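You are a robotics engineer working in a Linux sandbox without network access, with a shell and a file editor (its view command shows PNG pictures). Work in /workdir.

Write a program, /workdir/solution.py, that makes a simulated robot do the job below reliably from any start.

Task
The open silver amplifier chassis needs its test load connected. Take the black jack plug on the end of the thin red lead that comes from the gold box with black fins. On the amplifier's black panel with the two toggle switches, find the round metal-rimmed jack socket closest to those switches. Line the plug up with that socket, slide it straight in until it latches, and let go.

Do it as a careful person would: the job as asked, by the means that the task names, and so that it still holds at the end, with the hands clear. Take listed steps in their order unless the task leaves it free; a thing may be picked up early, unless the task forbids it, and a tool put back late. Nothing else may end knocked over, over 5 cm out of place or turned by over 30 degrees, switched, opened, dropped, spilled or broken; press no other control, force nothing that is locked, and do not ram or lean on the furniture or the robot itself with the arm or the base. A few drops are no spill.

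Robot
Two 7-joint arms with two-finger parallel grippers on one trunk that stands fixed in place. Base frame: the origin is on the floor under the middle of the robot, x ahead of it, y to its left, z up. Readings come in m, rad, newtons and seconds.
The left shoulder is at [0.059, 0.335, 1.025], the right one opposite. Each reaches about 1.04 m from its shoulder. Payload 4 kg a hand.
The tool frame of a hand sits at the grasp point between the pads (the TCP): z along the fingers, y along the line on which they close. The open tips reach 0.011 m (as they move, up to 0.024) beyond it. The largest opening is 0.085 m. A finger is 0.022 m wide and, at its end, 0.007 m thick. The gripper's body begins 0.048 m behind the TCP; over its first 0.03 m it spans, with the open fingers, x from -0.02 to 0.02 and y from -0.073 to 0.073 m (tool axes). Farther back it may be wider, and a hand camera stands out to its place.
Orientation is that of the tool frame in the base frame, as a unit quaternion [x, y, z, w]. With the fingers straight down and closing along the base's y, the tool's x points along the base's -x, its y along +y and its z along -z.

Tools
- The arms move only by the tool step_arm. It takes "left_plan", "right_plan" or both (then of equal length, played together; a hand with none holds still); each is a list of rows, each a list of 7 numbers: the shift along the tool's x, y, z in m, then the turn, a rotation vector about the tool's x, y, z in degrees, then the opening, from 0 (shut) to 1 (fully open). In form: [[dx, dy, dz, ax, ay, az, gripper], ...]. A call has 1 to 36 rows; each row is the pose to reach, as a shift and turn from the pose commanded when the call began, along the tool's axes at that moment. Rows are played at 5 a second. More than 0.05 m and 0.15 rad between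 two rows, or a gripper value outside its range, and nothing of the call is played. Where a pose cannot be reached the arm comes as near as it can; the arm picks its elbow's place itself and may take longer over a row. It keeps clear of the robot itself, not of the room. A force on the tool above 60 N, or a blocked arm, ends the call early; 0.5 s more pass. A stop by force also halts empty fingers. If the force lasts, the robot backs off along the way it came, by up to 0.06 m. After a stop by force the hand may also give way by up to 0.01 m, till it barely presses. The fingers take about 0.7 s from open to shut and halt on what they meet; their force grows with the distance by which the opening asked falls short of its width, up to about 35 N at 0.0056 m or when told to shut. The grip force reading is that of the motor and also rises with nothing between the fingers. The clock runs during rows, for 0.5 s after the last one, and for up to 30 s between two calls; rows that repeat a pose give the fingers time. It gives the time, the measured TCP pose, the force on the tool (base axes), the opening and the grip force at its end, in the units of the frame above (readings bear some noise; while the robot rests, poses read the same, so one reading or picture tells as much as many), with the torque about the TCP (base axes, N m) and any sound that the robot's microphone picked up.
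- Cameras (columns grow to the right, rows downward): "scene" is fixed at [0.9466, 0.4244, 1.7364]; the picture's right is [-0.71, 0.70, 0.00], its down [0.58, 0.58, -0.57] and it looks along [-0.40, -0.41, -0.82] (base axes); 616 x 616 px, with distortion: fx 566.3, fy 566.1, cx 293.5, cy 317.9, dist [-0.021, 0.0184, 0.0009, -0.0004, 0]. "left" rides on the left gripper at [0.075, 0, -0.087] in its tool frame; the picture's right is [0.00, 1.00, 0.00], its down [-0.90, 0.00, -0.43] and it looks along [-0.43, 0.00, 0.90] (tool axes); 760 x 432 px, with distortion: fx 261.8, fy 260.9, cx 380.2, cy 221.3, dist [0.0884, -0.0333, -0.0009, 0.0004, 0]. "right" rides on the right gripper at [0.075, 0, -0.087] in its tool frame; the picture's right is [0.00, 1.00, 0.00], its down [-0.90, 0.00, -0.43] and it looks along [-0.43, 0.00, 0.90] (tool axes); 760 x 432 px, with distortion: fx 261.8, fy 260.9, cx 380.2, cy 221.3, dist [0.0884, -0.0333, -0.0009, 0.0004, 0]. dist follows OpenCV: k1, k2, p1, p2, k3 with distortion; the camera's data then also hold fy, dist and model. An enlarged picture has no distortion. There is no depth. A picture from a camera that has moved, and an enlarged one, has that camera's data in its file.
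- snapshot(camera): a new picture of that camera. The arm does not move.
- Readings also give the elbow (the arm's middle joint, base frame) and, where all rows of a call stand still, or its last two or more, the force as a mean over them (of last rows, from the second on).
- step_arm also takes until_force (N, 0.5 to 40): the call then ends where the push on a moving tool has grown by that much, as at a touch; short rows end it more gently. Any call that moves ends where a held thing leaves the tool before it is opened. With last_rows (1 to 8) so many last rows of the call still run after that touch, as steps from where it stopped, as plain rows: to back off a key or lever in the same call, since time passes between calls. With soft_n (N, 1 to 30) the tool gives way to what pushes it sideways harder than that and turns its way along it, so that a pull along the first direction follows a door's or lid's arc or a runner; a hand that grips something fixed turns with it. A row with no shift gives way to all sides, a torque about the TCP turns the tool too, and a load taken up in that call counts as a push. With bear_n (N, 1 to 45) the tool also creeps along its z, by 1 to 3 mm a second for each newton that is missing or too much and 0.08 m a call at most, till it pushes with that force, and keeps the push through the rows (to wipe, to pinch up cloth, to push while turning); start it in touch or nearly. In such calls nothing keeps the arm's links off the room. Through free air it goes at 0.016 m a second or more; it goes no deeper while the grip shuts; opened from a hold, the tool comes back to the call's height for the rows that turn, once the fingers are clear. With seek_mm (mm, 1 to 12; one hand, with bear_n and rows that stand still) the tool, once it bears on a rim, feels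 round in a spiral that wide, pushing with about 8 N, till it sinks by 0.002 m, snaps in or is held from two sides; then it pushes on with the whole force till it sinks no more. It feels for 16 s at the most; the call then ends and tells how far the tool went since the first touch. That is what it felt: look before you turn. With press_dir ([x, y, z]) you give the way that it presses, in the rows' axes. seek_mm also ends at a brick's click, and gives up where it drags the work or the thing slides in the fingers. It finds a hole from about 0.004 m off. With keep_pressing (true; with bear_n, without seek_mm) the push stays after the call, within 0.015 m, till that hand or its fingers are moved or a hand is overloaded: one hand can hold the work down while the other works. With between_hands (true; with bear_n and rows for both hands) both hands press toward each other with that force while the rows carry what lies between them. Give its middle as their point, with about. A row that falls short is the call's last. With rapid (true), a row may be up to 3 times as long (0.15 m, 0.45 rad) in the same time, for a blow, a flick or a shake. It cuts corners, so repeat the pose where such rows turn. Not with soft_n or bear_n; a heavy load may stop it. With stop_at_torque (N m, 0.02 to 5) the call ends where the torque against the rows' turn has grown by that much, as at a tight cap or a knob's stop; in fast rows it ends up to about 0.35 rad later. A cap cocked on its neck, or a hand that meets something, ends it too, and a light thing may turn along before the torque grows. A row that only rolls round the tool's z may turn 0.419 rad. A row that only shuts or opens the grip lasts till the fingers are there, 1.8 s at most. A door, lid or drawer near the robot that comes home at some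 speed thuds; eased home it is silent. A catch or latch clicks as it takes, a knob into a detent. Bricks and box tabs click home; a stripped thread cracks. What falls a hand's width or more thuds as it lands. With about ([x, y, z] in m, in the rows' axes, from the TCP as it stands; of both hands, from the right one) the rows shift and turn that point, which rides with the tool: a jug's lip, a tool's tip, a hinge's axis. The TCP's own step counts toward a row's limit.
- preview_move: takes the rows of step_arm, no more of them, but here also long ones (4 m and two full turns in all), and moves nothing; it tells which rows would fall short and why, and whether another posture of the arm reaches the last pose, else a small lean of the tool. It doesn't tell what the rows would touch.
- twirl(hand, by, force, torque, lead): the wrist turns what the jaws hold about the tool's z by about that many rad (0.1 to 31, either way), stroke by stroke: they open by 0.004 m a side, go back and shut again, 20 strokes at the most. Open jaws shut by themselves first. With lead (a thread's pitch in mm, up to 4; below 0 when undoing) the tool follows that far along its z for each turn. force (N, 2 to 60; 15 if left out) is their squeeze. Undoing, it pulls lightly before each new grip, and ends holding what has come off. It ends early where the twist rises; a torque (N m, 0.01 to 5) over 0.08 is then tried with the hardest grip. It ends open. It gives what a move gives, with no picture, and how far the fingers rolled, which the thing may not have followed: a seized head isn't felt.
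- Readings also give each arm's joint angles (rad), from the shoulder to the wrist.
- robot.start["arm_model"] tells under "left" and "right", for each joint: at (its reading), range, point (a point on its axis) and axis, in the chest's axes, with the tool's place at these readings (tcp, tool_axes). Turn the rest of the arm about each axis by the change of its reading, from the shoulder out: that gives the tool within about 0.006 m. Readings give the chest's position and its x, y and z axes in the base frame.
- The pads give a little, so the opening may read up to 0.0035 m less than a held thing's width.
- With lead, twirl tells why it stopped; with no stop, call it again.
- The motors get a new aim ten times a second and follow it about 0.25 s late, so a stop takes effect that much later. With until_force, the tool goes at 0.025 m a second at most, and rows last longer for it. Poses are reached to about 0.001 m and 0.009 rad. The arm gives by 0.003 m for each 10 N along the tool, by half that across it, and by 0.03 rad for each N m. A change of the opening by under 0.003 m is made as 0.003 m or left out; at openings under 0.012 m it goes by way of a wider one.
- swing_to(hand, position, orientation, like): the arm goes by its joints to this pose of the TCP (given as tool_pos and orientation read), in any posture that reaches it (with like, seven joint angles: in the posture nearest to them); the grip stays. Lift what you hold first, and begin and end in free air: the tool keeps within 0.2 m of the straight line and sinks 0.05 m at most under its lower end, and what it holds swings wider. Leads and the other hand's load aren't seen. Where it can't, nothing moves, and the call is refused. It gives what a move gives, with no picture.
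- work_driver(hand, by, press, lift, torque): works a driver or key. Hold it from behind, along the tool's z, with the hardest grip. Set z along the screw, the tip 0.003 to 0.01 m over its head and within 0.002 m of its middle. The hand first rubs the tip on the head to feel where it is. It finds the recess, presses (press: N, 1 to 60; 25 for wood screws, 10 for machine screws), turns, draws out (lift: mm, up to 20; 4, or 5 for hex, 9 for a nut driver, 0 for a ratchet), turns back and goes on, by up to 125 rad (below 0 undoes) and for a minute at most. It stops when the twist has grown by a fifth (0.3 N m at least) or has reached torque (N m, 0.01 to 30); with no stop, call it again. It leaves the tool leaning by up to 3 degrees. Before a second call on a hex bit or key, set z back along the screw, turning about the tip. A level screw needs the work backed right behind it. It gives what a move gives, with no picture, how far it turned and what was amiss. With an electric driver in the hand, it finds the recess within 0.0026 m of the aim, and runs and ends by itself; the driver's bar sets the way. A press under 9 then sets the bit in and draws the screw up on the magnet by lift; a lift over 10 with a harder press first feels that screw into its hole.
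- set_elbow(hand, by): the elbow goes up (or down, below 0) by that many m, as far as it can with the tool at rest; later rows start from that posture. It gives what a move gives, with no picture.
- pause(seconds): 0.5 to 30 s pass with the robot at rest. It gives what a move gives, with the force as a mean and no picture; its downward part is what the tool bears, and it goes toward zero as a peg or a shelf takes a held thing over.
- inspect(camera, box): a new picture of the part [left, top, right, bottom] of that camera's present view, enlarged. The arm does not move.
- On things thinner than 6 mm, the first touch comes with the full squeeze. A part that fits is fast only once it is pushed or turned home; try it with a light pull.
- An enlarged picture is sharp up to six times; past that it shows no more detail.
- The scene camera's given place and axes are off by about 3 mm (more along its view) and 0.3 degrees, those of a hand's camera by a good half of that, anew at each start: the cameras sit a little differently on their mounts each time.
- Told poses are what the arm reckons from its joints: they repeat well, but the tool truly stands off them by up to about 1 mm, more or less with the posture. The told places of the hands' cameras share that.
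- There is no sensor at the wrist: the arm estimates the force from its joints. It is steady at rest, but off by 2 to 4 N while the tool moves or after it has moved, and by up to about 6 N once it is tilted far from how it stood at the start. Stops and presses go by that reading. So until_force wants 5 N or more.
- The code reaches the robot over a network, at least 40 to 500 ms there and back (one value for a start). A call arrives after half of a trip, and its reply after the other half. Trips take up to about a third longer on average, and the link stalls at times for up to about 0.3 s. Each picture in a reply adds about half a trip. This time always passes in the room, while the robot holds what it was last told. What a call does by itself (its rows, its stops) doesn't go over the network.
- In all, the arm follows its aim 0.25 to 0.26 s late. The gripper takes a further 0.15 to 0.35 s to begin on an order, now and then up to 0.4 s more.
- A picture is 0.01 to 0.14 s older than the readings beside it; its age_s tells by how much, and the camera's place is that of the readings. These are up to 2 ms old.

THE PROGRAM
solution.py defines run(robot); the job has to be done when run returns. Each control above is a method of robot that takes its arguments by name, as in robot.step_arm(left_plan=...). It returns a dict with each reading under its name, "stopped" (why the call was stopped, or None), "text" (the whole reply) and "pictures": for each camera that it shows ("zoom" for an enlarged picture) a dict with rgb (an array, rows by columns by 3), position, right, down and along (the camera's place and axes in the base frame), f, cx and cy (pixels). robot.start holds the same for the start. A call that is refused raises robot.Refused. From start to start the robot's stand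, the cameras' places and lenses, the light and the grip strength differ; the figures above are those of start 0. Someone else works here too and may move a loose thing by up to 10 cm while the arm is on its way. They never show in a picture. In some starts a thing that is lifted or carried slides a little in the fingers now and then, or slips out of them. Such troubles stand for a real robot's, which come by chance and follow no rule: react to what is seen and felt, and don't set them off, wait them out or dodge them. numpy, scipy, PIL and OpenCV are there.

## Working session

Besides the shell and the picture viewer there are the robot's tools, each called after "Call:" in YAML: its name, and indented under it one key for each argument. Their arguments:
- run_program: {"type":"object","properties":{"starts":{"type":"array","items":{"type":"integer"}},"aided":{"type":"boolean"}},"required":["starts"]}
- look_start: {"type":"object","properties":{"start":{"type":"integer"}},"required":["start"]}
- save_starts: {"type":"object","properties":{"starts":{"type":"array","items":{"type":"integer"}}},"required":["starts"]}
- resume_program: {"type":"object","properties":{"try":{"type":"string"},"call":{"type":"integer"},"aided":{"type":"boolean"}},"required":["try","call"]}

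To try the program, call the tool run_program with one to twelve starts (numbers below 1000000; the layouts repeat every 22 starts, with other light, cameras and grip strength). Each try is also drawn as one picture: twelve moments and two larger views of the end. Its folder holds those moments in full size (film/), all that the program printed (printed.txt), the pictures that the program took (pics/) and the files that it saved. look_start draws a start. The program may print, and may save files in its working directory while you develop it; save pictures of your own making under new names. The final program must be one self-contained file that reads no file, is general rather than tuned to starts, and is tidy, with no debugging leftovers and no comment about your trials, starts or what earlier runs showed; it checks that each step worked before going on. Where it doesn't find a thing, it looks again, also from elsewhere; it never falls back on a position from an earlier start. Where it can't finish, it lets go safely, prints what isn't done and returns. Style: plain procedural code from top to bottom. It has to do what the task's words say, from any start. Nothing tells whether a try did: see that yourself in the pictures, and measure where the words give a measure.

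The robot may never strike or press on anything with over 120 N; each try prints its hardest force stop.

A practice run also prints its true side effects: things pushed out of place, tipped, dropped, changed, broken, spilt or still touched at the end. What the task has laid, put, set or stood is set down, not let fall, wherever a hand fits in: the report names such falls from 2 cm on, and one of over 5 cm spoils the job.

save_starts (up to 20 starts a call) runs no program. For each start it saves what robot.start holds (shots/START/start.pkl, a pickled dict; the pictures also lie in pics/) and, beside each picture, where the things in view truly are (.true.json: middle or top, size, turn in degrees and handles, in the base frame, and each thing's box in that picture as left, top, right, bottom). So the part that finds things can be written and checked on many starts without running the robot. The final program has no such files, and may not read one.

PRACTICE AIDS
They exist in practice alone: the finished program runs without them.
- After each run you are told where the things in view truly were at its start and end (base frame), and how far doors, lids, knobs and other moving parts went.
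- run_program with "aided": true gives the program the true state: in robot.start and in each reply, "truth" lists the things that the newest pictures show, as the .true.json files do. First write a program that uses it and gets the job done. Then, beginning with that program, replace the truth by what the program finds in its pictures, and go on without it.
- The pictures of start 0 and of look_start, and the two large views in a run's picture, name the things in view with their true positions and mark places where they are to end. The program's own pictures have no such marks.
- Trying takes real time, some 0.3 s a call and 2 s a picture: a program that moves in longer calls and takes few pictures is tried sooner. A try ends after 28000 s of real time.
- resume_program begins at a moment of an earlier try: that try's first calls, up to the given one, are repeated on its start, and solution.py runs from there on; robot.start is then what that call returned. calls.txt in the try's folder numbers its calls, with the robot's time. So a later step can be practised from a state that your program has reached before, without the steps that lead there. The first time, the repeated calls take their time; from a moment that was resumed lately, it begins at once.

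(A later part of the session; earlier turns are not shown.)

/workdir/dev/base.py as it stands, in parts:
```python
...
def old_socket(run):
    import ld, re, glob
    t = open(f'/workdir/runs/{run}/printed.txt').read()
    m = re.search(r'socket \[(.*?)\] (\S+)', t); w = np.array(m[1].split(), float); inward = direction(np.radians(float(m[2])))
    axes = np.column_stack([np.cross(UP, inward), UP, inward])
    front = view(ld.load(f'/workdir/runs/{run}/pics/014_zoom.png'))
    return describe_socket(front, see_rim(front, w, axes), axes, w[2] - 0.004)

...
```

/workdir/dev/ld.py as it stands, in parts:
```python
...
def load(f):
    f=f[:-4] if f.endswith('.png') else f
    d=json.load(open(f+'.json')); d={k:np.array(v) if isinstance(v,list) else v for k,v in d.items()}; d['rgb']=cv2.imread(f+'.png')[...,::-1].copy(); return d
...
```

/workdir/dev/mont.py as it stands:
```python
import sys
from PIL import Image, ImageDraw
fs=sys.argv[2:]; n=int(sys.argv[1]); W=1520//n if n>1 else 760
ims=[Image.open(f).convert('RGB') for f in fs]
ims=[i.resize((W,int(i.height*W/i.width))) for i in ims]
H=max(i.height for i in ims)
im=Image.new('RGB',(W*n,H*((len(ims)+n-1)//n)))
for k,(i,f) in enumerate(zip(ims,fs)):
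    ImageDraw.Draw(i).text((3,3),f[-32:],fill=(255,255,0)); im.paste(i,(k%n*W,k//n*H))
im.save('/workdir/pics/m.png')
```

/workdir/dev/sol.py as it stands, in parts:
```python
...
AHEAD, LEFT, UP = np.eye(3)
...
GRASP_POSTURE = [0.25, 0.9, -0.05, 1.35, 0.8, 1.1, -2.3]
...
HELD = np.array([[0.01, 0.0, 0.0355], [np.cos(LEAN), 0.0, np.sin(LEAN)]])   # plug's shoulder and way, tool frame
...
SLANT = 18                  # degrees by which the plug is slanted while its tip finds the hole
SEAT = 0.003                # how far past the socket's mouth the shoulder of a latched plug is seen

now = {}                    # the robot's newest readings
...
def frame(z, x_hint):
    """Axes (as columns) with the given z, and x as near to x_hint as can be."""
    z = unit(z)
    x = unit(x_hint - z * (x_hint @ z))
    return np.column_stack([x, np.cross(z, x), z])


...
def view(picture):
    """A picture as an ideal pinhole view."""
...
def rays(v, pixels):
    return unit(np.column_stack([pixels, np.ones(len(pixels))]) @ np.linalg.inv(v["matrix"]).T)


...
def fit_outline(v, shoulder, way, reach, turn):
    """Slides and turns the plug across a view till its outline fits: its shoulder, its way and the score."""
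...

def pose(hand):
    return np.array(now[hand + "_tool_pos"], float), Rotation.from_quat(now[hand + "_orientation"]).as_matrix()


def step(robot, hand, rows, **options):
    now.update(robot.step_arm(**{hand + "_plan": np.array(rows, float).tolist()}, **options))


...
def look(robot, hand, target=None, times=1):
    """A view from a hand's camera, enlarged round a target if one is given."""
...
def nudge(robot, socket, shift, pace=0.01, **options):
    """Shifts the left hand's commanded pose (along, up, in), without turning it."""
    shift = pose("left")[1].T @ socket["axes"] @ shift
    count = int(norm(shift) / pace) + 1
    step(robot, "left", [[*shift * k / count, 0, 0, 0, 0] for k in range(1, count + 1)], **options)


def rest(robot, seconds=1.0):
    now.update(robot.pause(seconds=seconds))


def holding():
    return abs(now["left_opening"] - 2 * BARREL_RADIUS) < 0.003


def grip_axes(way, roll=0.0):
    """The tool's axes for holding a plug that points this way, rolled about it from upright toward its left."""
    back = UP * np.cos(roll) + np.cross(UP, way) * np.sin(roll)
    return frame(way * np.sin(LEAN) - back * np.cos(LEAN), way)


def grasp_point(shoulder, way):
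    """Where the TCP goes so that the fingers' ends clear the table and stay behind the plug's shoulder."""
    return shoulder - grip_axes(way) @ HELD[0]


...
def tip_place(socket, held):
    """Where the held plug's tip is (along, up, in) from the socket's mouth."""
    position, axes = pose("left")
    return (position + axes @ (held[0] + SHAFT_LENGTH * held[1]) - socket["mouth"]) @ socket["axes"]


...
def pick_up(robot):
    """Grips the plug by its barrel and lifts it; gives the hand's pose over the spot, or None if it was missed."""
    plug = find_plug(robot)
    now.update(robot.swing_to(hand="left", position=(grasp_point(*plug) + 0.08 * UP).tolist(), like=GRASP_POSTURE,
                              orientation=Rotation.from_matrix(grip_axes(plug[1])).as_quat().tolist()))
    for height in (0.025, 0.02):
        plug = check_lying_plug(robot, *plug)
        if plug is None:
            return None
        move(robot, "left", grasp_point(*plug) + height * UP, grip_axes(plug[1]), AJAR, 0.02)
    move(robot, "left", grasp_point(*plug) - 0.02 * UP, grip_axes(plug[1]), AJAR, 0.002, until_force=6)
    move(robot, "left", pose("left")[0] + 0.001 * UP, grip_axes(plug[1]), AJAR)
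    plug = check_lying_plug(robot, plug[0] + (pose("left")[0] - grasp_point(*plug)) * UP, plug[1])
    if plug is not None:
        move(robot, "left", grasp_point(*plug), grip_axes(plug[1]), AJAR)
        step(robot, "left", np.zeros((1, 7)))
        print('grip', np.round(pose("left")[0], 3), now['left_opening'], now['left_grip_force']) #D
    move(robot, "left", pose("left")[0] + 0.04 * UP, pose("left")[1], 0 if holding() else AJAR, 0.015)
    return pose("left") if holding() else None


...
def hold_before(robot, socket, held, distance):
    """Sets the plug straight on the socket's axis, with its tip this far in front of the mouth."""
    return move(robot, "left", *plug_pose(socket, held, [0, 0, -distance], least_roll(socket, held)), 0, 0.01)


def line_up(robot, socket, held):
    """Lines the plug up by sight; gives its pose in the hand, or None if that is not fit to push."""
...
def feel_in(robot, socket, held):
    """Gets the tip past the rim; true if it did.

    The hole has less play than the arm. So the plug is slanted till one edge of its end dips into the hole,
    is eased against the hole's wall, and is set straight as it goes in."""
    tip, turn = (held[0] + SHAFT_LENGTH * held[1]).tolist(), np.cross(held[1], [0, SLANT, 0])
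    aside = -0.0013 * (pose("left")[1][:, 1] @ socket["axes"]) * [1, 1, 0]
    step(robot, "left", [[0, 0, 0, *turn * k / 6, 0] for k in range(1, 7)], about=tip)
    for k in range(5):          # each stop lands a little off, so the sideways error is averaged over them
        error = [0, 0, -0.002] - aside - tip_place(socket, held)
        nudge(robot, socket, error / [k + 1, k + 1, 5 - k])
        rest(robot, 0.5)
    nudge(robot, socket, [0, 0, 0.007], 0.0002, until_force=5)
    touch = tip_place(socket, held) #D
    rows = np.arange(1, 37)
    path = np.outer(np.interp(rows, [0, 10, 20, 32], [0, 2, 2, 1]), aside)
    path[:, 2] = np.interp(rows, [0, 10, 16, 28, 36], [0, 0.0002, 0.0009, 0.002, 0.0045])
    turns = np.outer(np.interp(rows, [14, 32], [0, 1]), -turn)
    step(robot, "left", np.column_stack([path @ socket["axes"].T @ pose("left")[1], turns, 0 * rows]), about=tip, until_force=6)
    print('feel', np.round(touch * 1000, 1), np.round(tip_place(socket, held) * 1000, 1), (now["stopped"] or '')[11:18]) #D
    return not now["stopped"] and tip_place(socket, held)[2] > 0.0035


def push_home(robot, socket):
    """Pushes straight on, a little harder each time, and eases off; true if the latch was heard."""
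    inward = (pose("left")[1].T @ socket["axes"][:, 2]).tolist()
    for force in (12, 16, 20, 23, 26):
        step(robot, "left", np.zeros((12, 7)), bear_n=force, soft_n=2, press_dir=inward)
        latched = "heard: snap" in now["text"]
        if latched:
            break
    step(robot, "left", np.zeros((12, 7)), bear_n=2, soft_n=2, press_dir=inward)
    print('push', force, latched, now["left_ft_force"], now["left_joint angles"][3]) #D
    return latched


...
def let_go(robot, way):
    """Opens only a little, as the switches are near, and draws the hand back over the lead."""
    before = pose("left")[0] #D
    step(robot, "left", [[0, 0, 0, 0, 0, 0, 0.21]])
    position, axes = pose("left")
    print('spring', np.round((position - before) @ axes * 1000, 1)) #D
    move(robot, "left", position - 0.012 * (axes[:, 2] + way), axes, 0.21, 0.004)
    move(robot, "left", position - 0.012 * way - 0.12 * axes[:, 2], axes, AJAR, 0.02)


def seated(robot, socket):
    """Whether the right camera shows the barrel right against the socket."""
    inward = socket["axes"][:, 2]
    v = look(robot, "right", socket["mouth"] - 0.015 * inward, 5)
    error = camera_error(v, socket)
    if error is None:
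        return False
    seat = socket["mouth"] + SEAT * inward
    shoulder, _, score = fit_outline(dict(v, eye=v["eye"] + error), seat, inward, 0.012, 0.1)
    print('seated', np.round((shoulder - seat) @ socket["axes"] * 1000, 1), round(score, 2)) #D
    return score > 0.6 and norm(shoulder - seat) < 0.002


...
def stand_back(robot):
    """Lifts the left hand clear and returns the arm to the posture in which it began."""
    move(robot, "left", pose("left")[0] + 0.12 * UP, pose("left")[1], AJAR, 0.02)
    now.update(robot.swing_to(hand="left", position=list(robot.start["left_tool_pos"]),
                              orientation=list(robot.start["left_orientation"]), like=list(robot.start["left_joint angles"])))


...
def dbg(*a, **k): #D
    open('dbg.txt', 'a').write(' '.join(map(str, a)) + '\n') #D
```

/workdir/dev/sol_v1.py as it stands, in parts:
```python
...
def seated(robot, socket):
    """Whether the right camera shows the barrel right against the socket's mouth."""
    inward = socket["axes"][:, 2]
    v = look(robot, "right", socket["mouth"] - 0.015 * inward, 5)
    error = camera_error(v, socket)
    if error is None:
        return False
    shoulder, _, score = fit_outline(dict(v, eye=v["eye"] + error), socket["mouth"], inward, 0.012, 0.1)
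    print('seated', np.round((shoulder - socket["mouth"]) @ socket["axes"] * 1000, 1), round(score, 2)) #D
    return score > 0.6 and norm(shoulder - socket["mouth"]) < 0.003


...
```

View /workdir/pics/m.png

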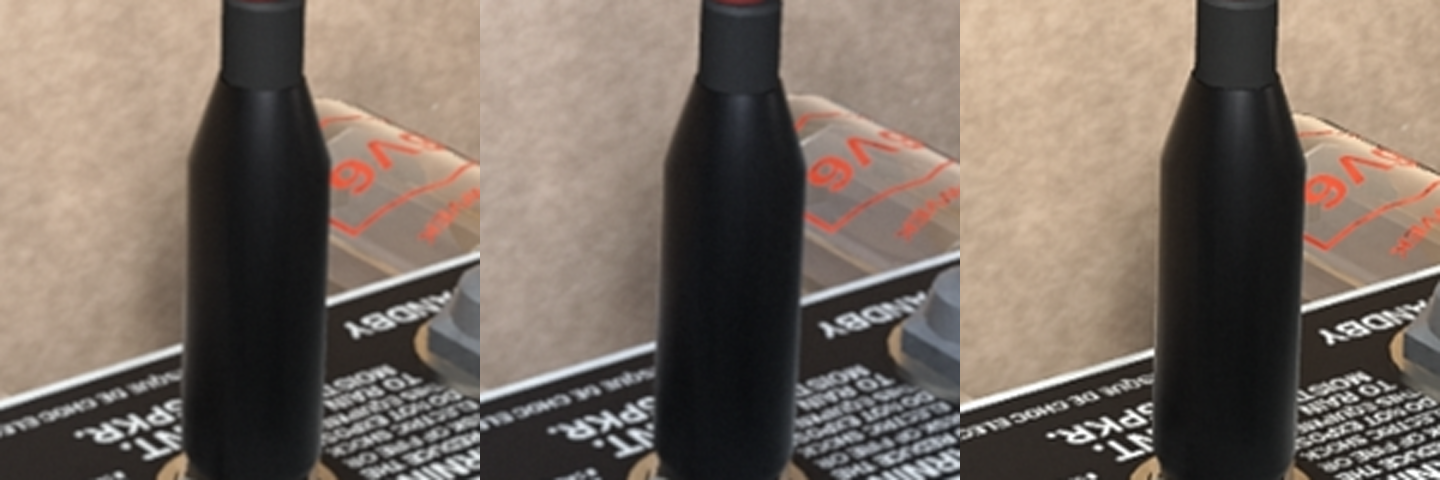

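```bash
cd /workdir; python3 - <<'E'
s=open('dev/sol.py').read()
s=s.replace('''SEAT = 0.003                # how far past the socket's mouth the shoulder of a latched plug is seen
''','')
s=s.replace('''    seat = socket["mouth"] + SEAT * inward
    shoulder, _, score = fit_outline(dict(v, eye=v["eye"] + error), seat, inward, 0.012, 0.1)
    print('seated', np.round((shoulder - seat) @ socket["axes"] * 1000, 1), round(score, 2)) #D
    return score > 0.6 and norm(shoulder - seat) < 0.002''','''    shoulder, _, score = fit_outline(dict(v, eye=v["eye"] + error), socket["mouth"], inward, 0.012, 0.1)
    dbg('seated', np.round((shoulder - socket["mouth"]) @ socket["axes"] * 1000, 1), round(score, 2)) #D
    return score > 0.6 and norm(shoulder - socket["mouth"]) < 0.005''')
s=s.replace('''    step(robot, "left", [[0, 0, 0, 0, 0, 0, 0.21]])
    position, axes = pose("left")
    print('spring',''','''    step(robot, "left", [[*(-0.0015 * way @ pose("left")[1]), 0, 0, 0, 0.21]])
    position, axes = pose("left")
    dbg('spring',''')
for k in ("socket","grip","held","feel","push"):
    s=s.replace("print('%s'"%k,"dbg('%s'"%k)
open('dev/sol.py','w').write(s)
import sys; sys.path.insert(0,'dev')
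import sol, ld, numpy as np
v=sol.view(ld.load('start0/pics/000_scene.png'))
for p in [(345,305),(252,380),(615,510),(45,188),(258,410),(430,550),(290,455),(245,458),(190,535),(430,575)]:
    r=sol.rays(v,np.array([p],float))[0]; print(p,np.round(v['eye']+r*(0.745-v['eye'][2])/r[2],3))
E
cat > dev/eK.py <<'E'

real_insert, calls = insert, []
def insert(robot, socket):
    calls.append(1)
    if len(calls) == 1:
        global line_up
        keep = line_up; line_up = lambda *a: None
        real_insert(robot, socket); line_up = keep
        robot.snapshot(camera="scene")
        return False
    return real_insert(robot, socket)
real_stand = stand_back
def stand_back(robot):
    robot.snapshot(camera="scene"); real_stand(robot); robot.snapshot(camera="scene")
E
cat dev/sol.py dev/eK.py > solution.py
```

```text
(345, 305) [ 0.355 -0.013  0.745]
(252, 380) [ 0.623 -0.019  0.745]
(615, 510) [0.35  0.611 0.745]
(45, 188) [ 0.623 -0.799  0.745]
(258, 410) [0.659 0.038 0.745]
(430, 550) [0.629 0.426 0.745]
(290, 455) [0.678 0.145 0.745]
(245, 458) [0.74  0.091 0.745]
(190, 535) [0.897 0.127 0.745]
(430, 575) [0.66  0.45  0.745]
```

Call:
run_program:
  starts: [23,24]

```text
start 23: the program ran to its end; ended at 282 s after 191 calls; force stops 0; side effects: none; picture: runs/033_start23/film.png
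truly, at the start (base frame, m): speaker plug middle [0.628, 0.33, 0.752], turned -177.0 degrees; internal speaker jack middle [0.714, -0.374, 0.896], turned -91.0 degrees; fuse cap middle [0.694, -0.25, 0.896], turned -91.0 degrees; amplifier power switch middle [0.689, -0.307, 0.886], turned to -18.0 degrees (shut -18.0, open 18.0); amplifier standby switch middle [0.688, -0.334, 0.892], turned to 18.0 degrees (shut -18.0, open 18.0); power valve middle [0.736, -0.213, 0.831], turned -91.0 degrees; rectifier valve middle [0.737, -0.147, 0.833], turned -91.0 degrees; power valve middle [0.734, -0.283, 0.831], turned -91.0 degrees
truly, at the end (base frame, m): speaker plug middle [0.694, -0.373, 0.896], turned -93.0 degrees; internal speaker jack middle [0.715, -0.374, 0.896], turned -91.0 degrees; amplifier standby switch middle [0.689, -0.334, 0.892], turned to 18.0 degrees (shut -18.0, open 18.0); amplifier power switch middle [0.69, -0.307, 0.886], turned to -18.0 degrees (shut -18.0, open 18.0); fuse cap middle [0.695, -0.25, 0.896], turned -91.0 degrees; left power valve retainer middle [0.723, -0.204, 0.857], turned to -0.0 degrees (shut 0.0, open 14.0); power valve middle [0.735, -0.283, 0.831], turned -91.0 degrees; valve shield middle [0.733, -0.367, 0.836], turned -91.0 degrees; valve shield middle [0.731, -0.458, 0.836], turned -91.0 degrees; valve shield middle [0.729, -0.544, 0.836], turned -91.0 degrees; power valve middle [0.737, -0.213, 0.831], turned -91.0 degrees; valve shield middle [0.732, -0.413, 0.836], turned -91.0 degrees; amplifier chassis middle [0.787, -0.381, 0.858], turned -91.0 degrees; valve shield middle [0.727, -0.59, 0.836], turned -91.0 degrees; rectifier valve middle [0.739, -0.147, 0.833], turned -91.0 degrees; valve shield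 middle [0.726, -0.636, 0.836], turned -91.0 degrees
truly, parts that move: amplifier power switch turns from -18 (shut) to 18 (open) degrees: -18 at the start, -18 to -18 on the way, -18 at the end; amplifier standby switch turns from -18 (shut) to 18 (open) degrees: 18 at the start, 18 to 18 on the way, 18 at the end; reverb knob turns from -140 (shut) to 140 (open) degrees: -50 at the start, -50 to -50 on the way, -50 at the end; bass knob turns from -140 (shut) to 140 (open) degrees: -50 at the start, -50 to -50 on the way, -50 at the end; right power valve retainer turns from 0 (shut) to 14 (open) degrees: -0 at the start, -0 to -0 on the way, -0 at the end; left power valve retainer turns from 0 (shut) to 14 (open) degrees: -0 at the start, -0 to -0 on the way, -0 at the end; rectifier retainer turns from 0 (shut) to 14 (open) degrees: -0 at the start, -0 to -0 on the way, -0 at the end
AGAIN True 77.0
The plug is latched in the socket next to the switches.

start 24: the program ran to its end; ended at 199 s after 117 calls; force stops 0; side effects: none; picture: runs/033_start24/film.png
truly, at the start (base frame, m): speaker plug middle [0.628, 0.38, 0.752], turned -177.0 degrees; internal speaker jack middle [0.714, -0.324, 0.896], turned -91.0 degrees; fuse cap middle [0.694, -0.2, 0.896], turned -91.0 degrees; amplifier power switch middle [0.689, -0.257, 0.886], turned to -18.0 degrees (shut -18.0, open 18.0); amplifier standby switch middle [0.688, -0.284, 0.892], turned to 18.0 degrees (shut -18.0, open 18.0); rectifier valve middle [0.737, -0.097, 0.833], turned -91.0 degrees; power valve middle [0.736, -0.163, 0.831], turned -91.0 degrees; power valve middle [0.734, -0.233, 0.831], turned -91.0 degrees; valve shield middle [0.732, -0.317, 0.836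], turned -91.0 degrees
truly, at the end (base frame, m): speaker plug middle [0.694, -0.323, 0.896], turned -92.0 degrees; internal speaker jack middle [0.715, -0.324, 0.896], turned -91.0 degrees; amplifier standby switch middle [0.69, -0.284, 0.892], turned to 18.0 degrees (shut -18.0, open 18.0); amplifier power switch middle [0.69, -0.257, 0.886], turned to -18.0 degrees (shut -18.0, open 18.0); fuse cap middle [0.696, -0.2, 0.896], turned -91.0 degrees; valve shield middle [0.733, -0.317, 0.836], turned -91.0 degrees; valve shield middle [0.731, -0.408, 0.836], turned -91.0 degrees; power valve middle [0.736, -0.233, 0.831], turned -91.0 degrees; valve shield middle [0.729, -0.494, 0.836], turned -91.0 degrees; valve shield middle [0.732, -0.363, 0.836], turned -91.0 degrees; amplifier chassis middle [0.788, -0.331, 0.858], turned -91.0 degrees; valve shield middle [0.728, -0.54, 0.836], turned -91.0 degrees; power valve middle [0.737, -0.163, 0.831], turned -91.0 degrees; valve shield middle [0.727, -0.586, 0.836], turned -91.0 degrees; rectifier valve middle [0.739, -0.097, 0.833], turned -91.0 degrees; pine corner stand middle [0.769, -0.557, 0.815], turned -91.0 degrees
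truly, parts that move: amplifier power switch turns from -18 (shut) to 18 (open) degrees: -18 at the start, -18 to -18 on the way, -18 at the end; amplifier standby switch turns from -18 (shut) to 18 (open) degrees: 18 at the start, 18 to 18 on the way, 18 at the end; reverb knob turns from -140 (shut) to 140 (open) degrees: -50 at the start, -50 to -50 on the way, -50 at the end; right power valve retainer turns from 0 (shut) to 14 (open) degrees: -0 at the start, -0 to -0 on the way, -0 at the end; left power valve retainer turns from 0 (shut) to 14 (open) degrees: -0 at the start, -0 to -0 on the way, -0 at the end; rectifier retainer turns from 0 (shut) to 14 (open) degrees: -0 at the start, -0 to -0 on the way, -0 at the end
AGAIN True 80.4
The plug is latched in the socket next to the switches.
```

```bash
cd /workdir; grep -E "^(held|feel|push|spring|seated|grip|lying|  short)" runs/033_start23/dbg.txt | cut -c1-110; python3 dev/mont.py 3 $(ls runs/033_start23/pics/*scene.png | tail -3)
```

```text
  short right [ 0.611 -0.489  1.021] [-0.0024  0.0075  0.0022] None
lying [0.6247 0.3129 0.7531 1.575 ] 1.05
  short left [0.627 0.305 0.754] [0.0005 0.0001 0.0156] stopped in row 16 (left hand): the force on the tool c
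grip [0.627 0.306 0.77 ] 0.0133 36.7
  short left [0.627 0.306 0.766] [0.     0.0003 0.0045] stopped in row 23 (left hand): the force on the tool c
lying [0.6187 0.3053 0.7535 0.65  ] 1.08
  short left [0.614 0.301 0.754] [ 0.0001 -0.0001  0.0149] stopped in row 17 (left hand): the force on the too
grip [0.615 0.301 0.77 ] 0.0133 37.0
held [ 9.2  2.7 34.1] [-1.8 -0.3  2. ]
held [ 9.5  2.1 34.2] [-1.7  0.3  1.9]
feel [-0.9  0.7  1. ] [0.8 0.2 2.9] row 17 
held [ 9.   2.8 34.5] [-2.8  1.   3.1]
feel [-0.8  0.2  1.3] [ 0.5 -0.2  1.7] row 16 
held [ 8.9  3.1 34.7] [-3.4  1.7  3.7]
feel [-1.4  1.3  2.3] [-0.6  0.6  2.5] row 19 
held [ 9.1  2.8 34.9] [-3.6  0.6  3.9]
feel [-1.2  0.4  1.4] [-0.4  0.2  5.7] 
push 16 True [-1.9, -2.6, -2.1] 0.798
spring [ 4.6 -1.9 -0.4]
seated [-0.2 -0.2  3. ] 1.0
```

View /workdir/pics/m.png

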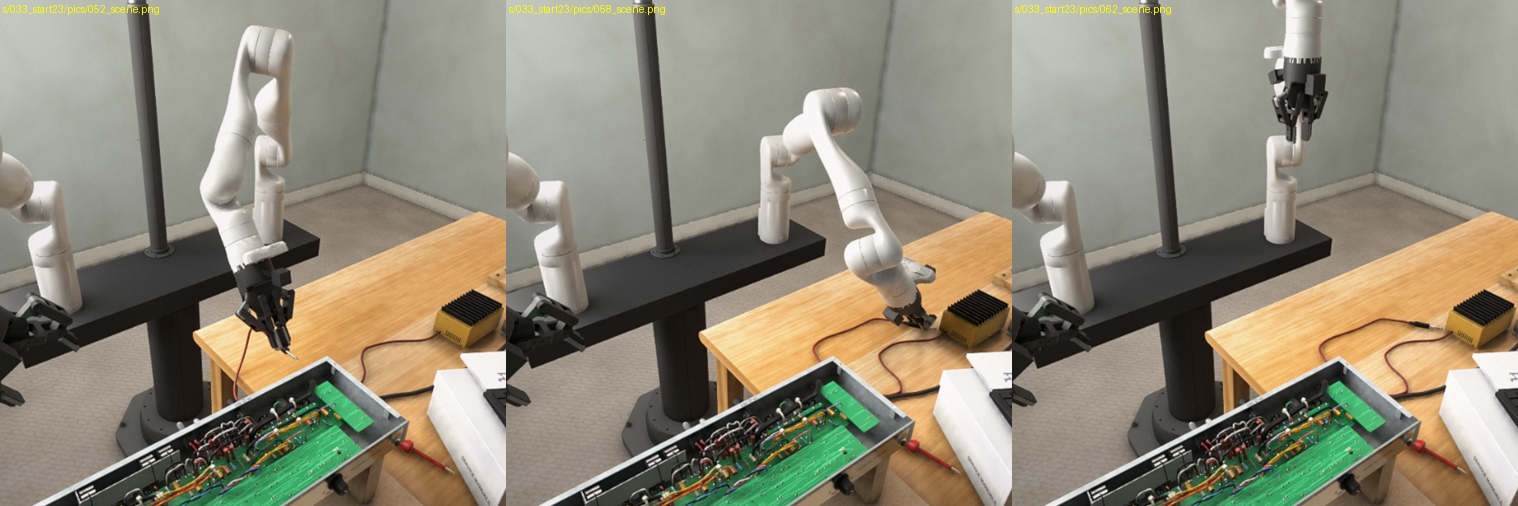

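```bash
cd /workdir; tail -n 14 runs/033_start23/calls.txt | tr '\n' ';'; echo; grep -n "" runs/033_start23/calls.txt | sed -n 72,100p | cut -d: -f2 | tr '\n' ';'; cat > dev/eL.py <<'E'

def run(robot):
    now.update(robot.start)
    A = frame(np.array([1, -0.0175, 0]), LEFT)
    p0, R0 = pose("left")
    def show(n): print(n, np.round((pose("left")[0] - p0) @ A * 1000, 1), np.round(np.degrees(Rotation.from_matrix(R0.T @ pose("left")[1]).as_rotvec()), 2), np.round(np.array(now["left_ft_force"]) @ A, 1), np.round(now["left_torque"], 2), now["text"].count("heard"))
    show('start')
    now.update(robot.swing_to(hand="left", position=now["left_tool_pos"], orientation=now["left_orientation"], like=now["left_joint angles"])); show('swing')
    rest(robot, 0.5); show('rest')
    step(robot, "left", [[0, 0, 0, 0, 0, 0, 0.21]]); show('open')
    look(robot, "left", np.array([0.68, -0.355, 0.9]), 2.5)
E
cat dev/sol.py dev/eL.py > solution.py
```

```text
178 249.6 s step_arm;179 250.7 s pause;180 251.6 s step_arm;181 252.7 s pause;182 259.6 s step_arm;183 267.4 s step_arm;184 270.5 s step_arm;185 273.5 s step_arm;186 276.5 s step_arm;187 277.9 s step_arm;188 279.7 s step_arm;189 281.7 s step_arm;190 281.8 s snapshot;191 282.0 s inspect;
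72 131.1 s step_arm;73 131.2 s snapshot;74 131.5 s inspect;75 134.7 s step_arm;76 136.8 s pause;77 137.0 s snapshot;78 137.2 s inspect;79 137.4 s snapshot;80 137.6 s inspect;81 137.8 s snapshot;82 138.1 s inspect;83 138.3 s snapshot;84 138.5 s inspect;85 140.8 s step_arm;86 142.9 s pause;87 143.1 s snapshot;88 143.3 s inspect;89 143.5 s snapshot;90 143.7 s inspect;91 143.9 s snapshot;92 144.1 s inspect;93 144.3 s snapshot;94 144.5 s inspect;95 146.2 s step_arm;96 148.1 s step_arm;97 149.0 s step_arm;98 150.1 s pause;99 150.9 s step_arm;100 152.1 s pause;
```

Call:
resume_program:
  try: "033_start23"
  call: 186

```text
start 23: the program ran to its end; ended at 280 s after 5 calls; force stops 0; side effects: none; picture: runs/034_start23/film.png
truly, at the start (base frame, m): speaker plug middle [0.628, 0.33, 0.752], turned -177.0 degrees; internal speaker jack middle [0.714, -0.374, 0.896], turned -91.0 degrees; fuse cap middle [0.694, -0.25, 0.896], turned -91.0 degrees; amplifier power switch middle [0.689, -0.307, 0.886], turned to -18.0 degrees (shut -18.0, open 18.0); amplifier standby switch middle [0.688, -0.334, 0.892], turned to 18.0 degrees (shut -18.0, open 18.0); power valve middle [0.736, -0.213, 0.831], turned -91.0 degrees; rectifier valve middle [0.737, -0.147, 0.833], turned -91.0 degrees; power valve middle [0.734, -0.283, 0.831], turned -91.0 degrees
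truly, at the end (base frame, m): speaker plug middle [0.694, -0.373, 0.896], turned -92.0 degrees; internal speaker jack middle [0.715, -0.374, 0.896], turned -91.0 degrees; amplifier standby switch middle [0.689, -0.334, 0.892], turned to 18.0 degrees (shut -18.0, open 18.0); amplifier power switch middle [0.69, -0.307, 0.886], turned to -18.0 degrees (shut -18.0, open 18.0); driver valve middle [0.733, -0.367, 0.843], turned -91.0 degrees; valve shield middle [0.733, -0.367, 0.836], turned -91.0 degrees; valve shield middle [0.732, -0.413, 0.836], turned -91.0 degrees; fuse cap middle [0.695, -0.25, 0.896], turned -91.0 degrees; amplifier chassis middle [0.787, -0.381, 0.858], turned -91.0 degrees; power valve middle [0.735, -0.283, 0.831], turned -91.0 degrees; valve shield middle [0.731, -0.458, 0.836], turned -91.0 degrees; power valve middle [0.737, -0.213, 0.831], turned -91.0 degrees; valve shield middle [0.729, -0.544, 0.836], turned -91.0 degrees; bass knob middle [0.883, -0.314, 0.89], turned to -50.0 degrees (shut -140.0, open 140.0); fibreboard middle [0.804, -0.456, 0.753], turned -91.0 degrees; rectifier valve middle [0.739, -0.147, 0.833], turned -91.0 degrees
truly, parts that move: amplifier power switch turns from -18 (shut) to 18 (open) degrees: -18 at the start, -18 to -18 on the way, -18 at the end; amplifier standby switch turns from -18 (shut) to 18 (open) degrees: 18 at the start, 18 to 18 on the way, 18 at the end; reverb knob turns from -140 (shut) to 140 (open) degrees: -50 at the start, -50 to -50 on the way, -50 at the end; bass knob turns from -140 (shut) to 140 (open) degrees: -50 at the start, -50 to -50 on the way, -50 at the end
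start [0. 0. 0.] [0. 0. 0.] [-2.6 -2.1 -1.9] [-0.02 -0.03 -0.46] 0
swing [ 0.1  0.1 -0. ] [ 0.1  -0.06  0.15] [ 0.1 -0.8  0.8] [ 0.12  0.15 -0.29] 0
rest [0.  0.1 0. ] [ 0.1  -0.06  0.15] [-0.1 -0.5  1.3] [ 0.11  0.09 -0.28] 0
open [0.  0.2 0. ] [-0.04 -0.04  0.1 ] [-0.3  0.   1.6] [ 0.07  0.08 -0.26] 0
```

```bash
cd /workdir; python3 - <<'E'
s=open('dev/sol.py').read()
s=s.replace('''def holding():''','''def swing(robot, position, axes, posture):
    now.update(robot.swing_to(hand="left", position=position.tolist(), like=list(posture),
                              orientation=Rotation.from_matrix(axes).as_quat().tolist()))


def ease_off(robot):
    """Aims the left hand at the pose that it has, so that it stops pressing and does not spring when it opens."""
    swing(robot, *pose("left"), now["left_joint angles"])


def holding():''')
s=s.replace('''    now.update(robot.swing_to(hand="left", position=(grasp_point(*plug) + 0.08 * UP).tolist(), like=GRASP_POSTURE,
                              orientation=Rotation.from_matrix(grip_axes(plug[1])).as_quat().tolist()))
''','''    swing(robot, grasp_point(*plug) + 0.08 * UP, grip_axes(plug[1]), GRASP_POSTURE)
''')
s=s.replace('''    now.update(robot.swing_to(hand="left", position=list(robot.start["left_tool_pos"]),
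                              orientation=list(robot.start["left_orientation"]), like=list(robot.start["left_joint angles"])))
''','''    swing(robot, *pose("left", robot.start), robot.start["left_joint angles"])
''')
s=s.replace('''def pose(hand):
    return np.array(now[hand + "_tool_pos"], float), Rotation.from_quat(now[hand + "_orientation"]).as_matrix()''','''def pose(hand, readings=now):
    return np.array(readings[hand + "_tool_pos"], float), Rotation.from_quat(readings[hand + "_orientation"]).as_matrix()''')
s=s.replace('''    step(robot, "left", np.zeros((12, 7)), bear_n=2, soft_n=2, press_dir=inward)
''','''    ease_off(robot)
''')
s=s.replace('''[[*(-0.0015 * way @ pose("left")[1]), 0, 0, 0, 0.21]]''','''[[0, 0, 0, 0, 0, 0, 0.21]]''')
open('dev/sol.py','w').write(s)
s=open('dev/base.py').read()
s=s.replace("t = open(f'/workdir/runs/{run}/printed.txt').read()","t = open(f'/workdir/runs/{run}/printed.txt').read() + open(f'/workdir/runs/{run}/dbg.txt').read()")
open('dev/base.py','w').write(s)
E
cat > dev/eM.py <<'E'

def run(robot):
    now.update(robot.start)
    socket = old_socket('RUN')
    held = HELD
    for n in range(12):
        held = line_up(robot, socket, held)
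        R = pose("left")[1]; s = -(R[:, 1] @ socket["axes"])[:2]; sp = np.array([[s[0], -s[1], 0], [s[1], s[0], 0], [0, 0, 1]])
        p = (0, 0.0005, -0.0005)[n % 3]
        fake = dict(socket, mouth=socket["mouth"] + socket["axes"] @ sp @ [0, p, 0])
        ok = feel_in(robot, fake, held)
        print(p * 1000, ok, (now["stopped"] or '')[11:18], np.round(tip_place(socket, held) @ sp * 1000, 1), np.round(np.array(now["left_ft_force"]) @ socket["axes"] @ sp), np.round(np.degrees(held[1] - HELD[1]), 1))
        nudge(robot, socket, [0, 0, -0.012 - tip_place(socket, held)[2]], 0.003)
        hold_before(robot, socket, held, 0.012)
E
cat dev/sol.py dev/base.py dev/eM.py | sed 's/RUN/033_start23/; s/about=tip, until_force=6/about=tip, until_force=9/' > solution.py
```

```text
(no output)
```

Call:
resume_program:
  try: "033_start23"
  call: 85

```text
start 23: the program ran to its end; ended at 559 s after 300 calls; force stops 0; side effects: load plug is still touched; picture: runs/035_start23/film.png
truly, at the start (base frame, m): speaker plug middle [0.628, 0.33, 0.752], turned -177.0 degrees; internal speaker jack middle [0.714, -0.374, 0.896], turned -91.0 degrees; fuse cap middle [0.694, -0.25, 0.896], turned -91.0 degrees; amplifier power switch middle [0.689, -0.307, 0.886], turned to -18.0 degrees (shut -18.0, open 18.0); amplifier standby switch middle [0.688, -0.334, 0.892], turned to 18.0 degrees (shut -18.0, open 18.0); power valve middle [0.736, -0.213, 0.831], turned -91.0 degrees; rectifier valve middle [0.737, -0.147, 0.833], turned -91.0 degrees; power valve middle [0.734, -0.283, 0.831], turned -91.0 degrees
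truly, at the end (base frame, m): speaker plug middle [0.649, -0.372, 0.895], turned -91.0 degrees; internal speaker jack middle [0.716, -0.374, 0.896], turned -92.0 degrees; amplifier standby switch middle [0.69, -0.333, 0.892], turned to 18.0 degrees (shut -18.0, open 18.0); amplifier power switch middle [0.691, -0.306, 0.886], turned to -18.0 degrees (shut -18.0, open 18.0); fuse cap middle [0.696, -0.249, 0.896], turned -92.0 degrees; valve shield middle [0.734, -0.367, 0.836], turned -92.0 degrees; right power valve retainer middle [0.722, -0.273, 0.857], turned to -0.0 degrees (shut 0.0, open 14.0); valve shield middle [0.733, -0.412, 0.836], turned -92.0 degrees; power valve middle [0.736, -0.282, 0.831], turned -92.0 degrees; valve shield middle [0.731, -0.458, 0.836], turned -92.0 degrees; amplifier chassis middle [0.788, -0.38, 0.858], turned -92.0 degrees; left power valve retainer middle [0.724, -0.203, 0.857], turned to -0.0 degrees (shut 0.0, open 14.0); power valve middle [0.738, -0.213, 0.831], turned -92.0 degrees; valve shield middle [0.729, -0.544, 0.836], turned -92.0 degrees; valve shield middle [0.727, -0.59, 0.836], turned -92.0 degrees; fibreboard middle [0.804, -0.456, 0.753], turned -91.0 degrees
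truly, parts that move: amplifier power switch turns from -18 (shut) to 18 (open) degrees: -18 at the start, -18 to -18 on the way, -18 at the end; amplifier standby switch turns from -18 (shut) to 18 (open) degrees: 18 at the start, 18 to 18 on the way, 18 at the end; reverb knob turns from -140 (shut) to 140 (open) degrees: -50 at the start, -50 to -50 on the way, -50 at the end; bass knob turns from -140 (shut) to 140 (open) degrees: -50 at the start, -50 to -50 on the way, -50 at the end; left power valve retainer turns from 0 (shut) to 14 (open) degrees: -0 at the start, -0 to -0 on the way, -0 at the end; right power valve retainer turns from 0 (shut) to 14 (open) degrees: -0 at the start, -0 to -0 on the way, -0 at the end
0 True  [1.1 1.5 6.8] [ 1. -0.  1.] [-1.7  0.1  2. ]
0.5 True  [0.3 1.2 5.2] [-1. -1. -1.] [-2.9  1.   3.2]
-0.5 True  [-0.1 -1.5  5.8] [ 1. -1.  0.] [-4.6  0.3  4.9]
0 True  [ 1.1 -0.3  5.8] [ 0. -1.  3.] [-4.   0.1  4.3]
0.5 True  [0.1 1.  6.1] [ 2. -1. -0.] [-4.1  0.7  4.4]
-0.5 True  [-0.1 -0.7  9. ] [1. 1. 2.] [-5.2  0.3  5.4]
0 True  [-0.3 -0.5  5.4] [ 1. -2.  1.] [-6.7 -0.   6.7]
0.5 True  [-0.1  0.2  5.6] [ 3.  1. -0.] [-6.6  0.3  6.7]
-0.5 False  [-1.2 -1.4  2.1] [ 3.  2. -5.] [-5.7  0.7  5.9]
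0 True  [ 0.7 -0.7  5.5] [ 1. -1.  2.] [-7.2  0.3  7.2]
0.5 True  [0.7 0.  7.2] [-2. -1.  3.] [-7.   0.6  7. ]
-0.5 False  [ 2.  -0.8  2.5] [ 3.  2. -6.] [-5.9  1.   6. ]
```

```bash
cd /workdir; sed -i 's/about=tip, until_force=6/about=tip, until_force=8/' dev/sol.py; cp dev/sol.py solution.py; cat > dev/rep.py <<'E'
import sys,glob,re
for d in sorted(glob.glob('runs/%s_start*'%sys.argv[1]),key=lambda d:int(d.split('start')[1])):
    L=[re.sub(r'\s+',' ',l.strip())[:60] for l in open(d+'/dbg.txt') if re.match(r'held|feel|push|spring|seated|grip|lying',l)]
    keep=[l for l in L if not l.startswith(('grip','lying'))]
    print(d[5:],'picks',sum(l.startswith('lying') for l in L),'feels',sum(l.startswith('feel') for l in L),'|',keep[0] if keep else '','|',' | '.join(keep[-3:]))
E
```

```text
(no output)
```

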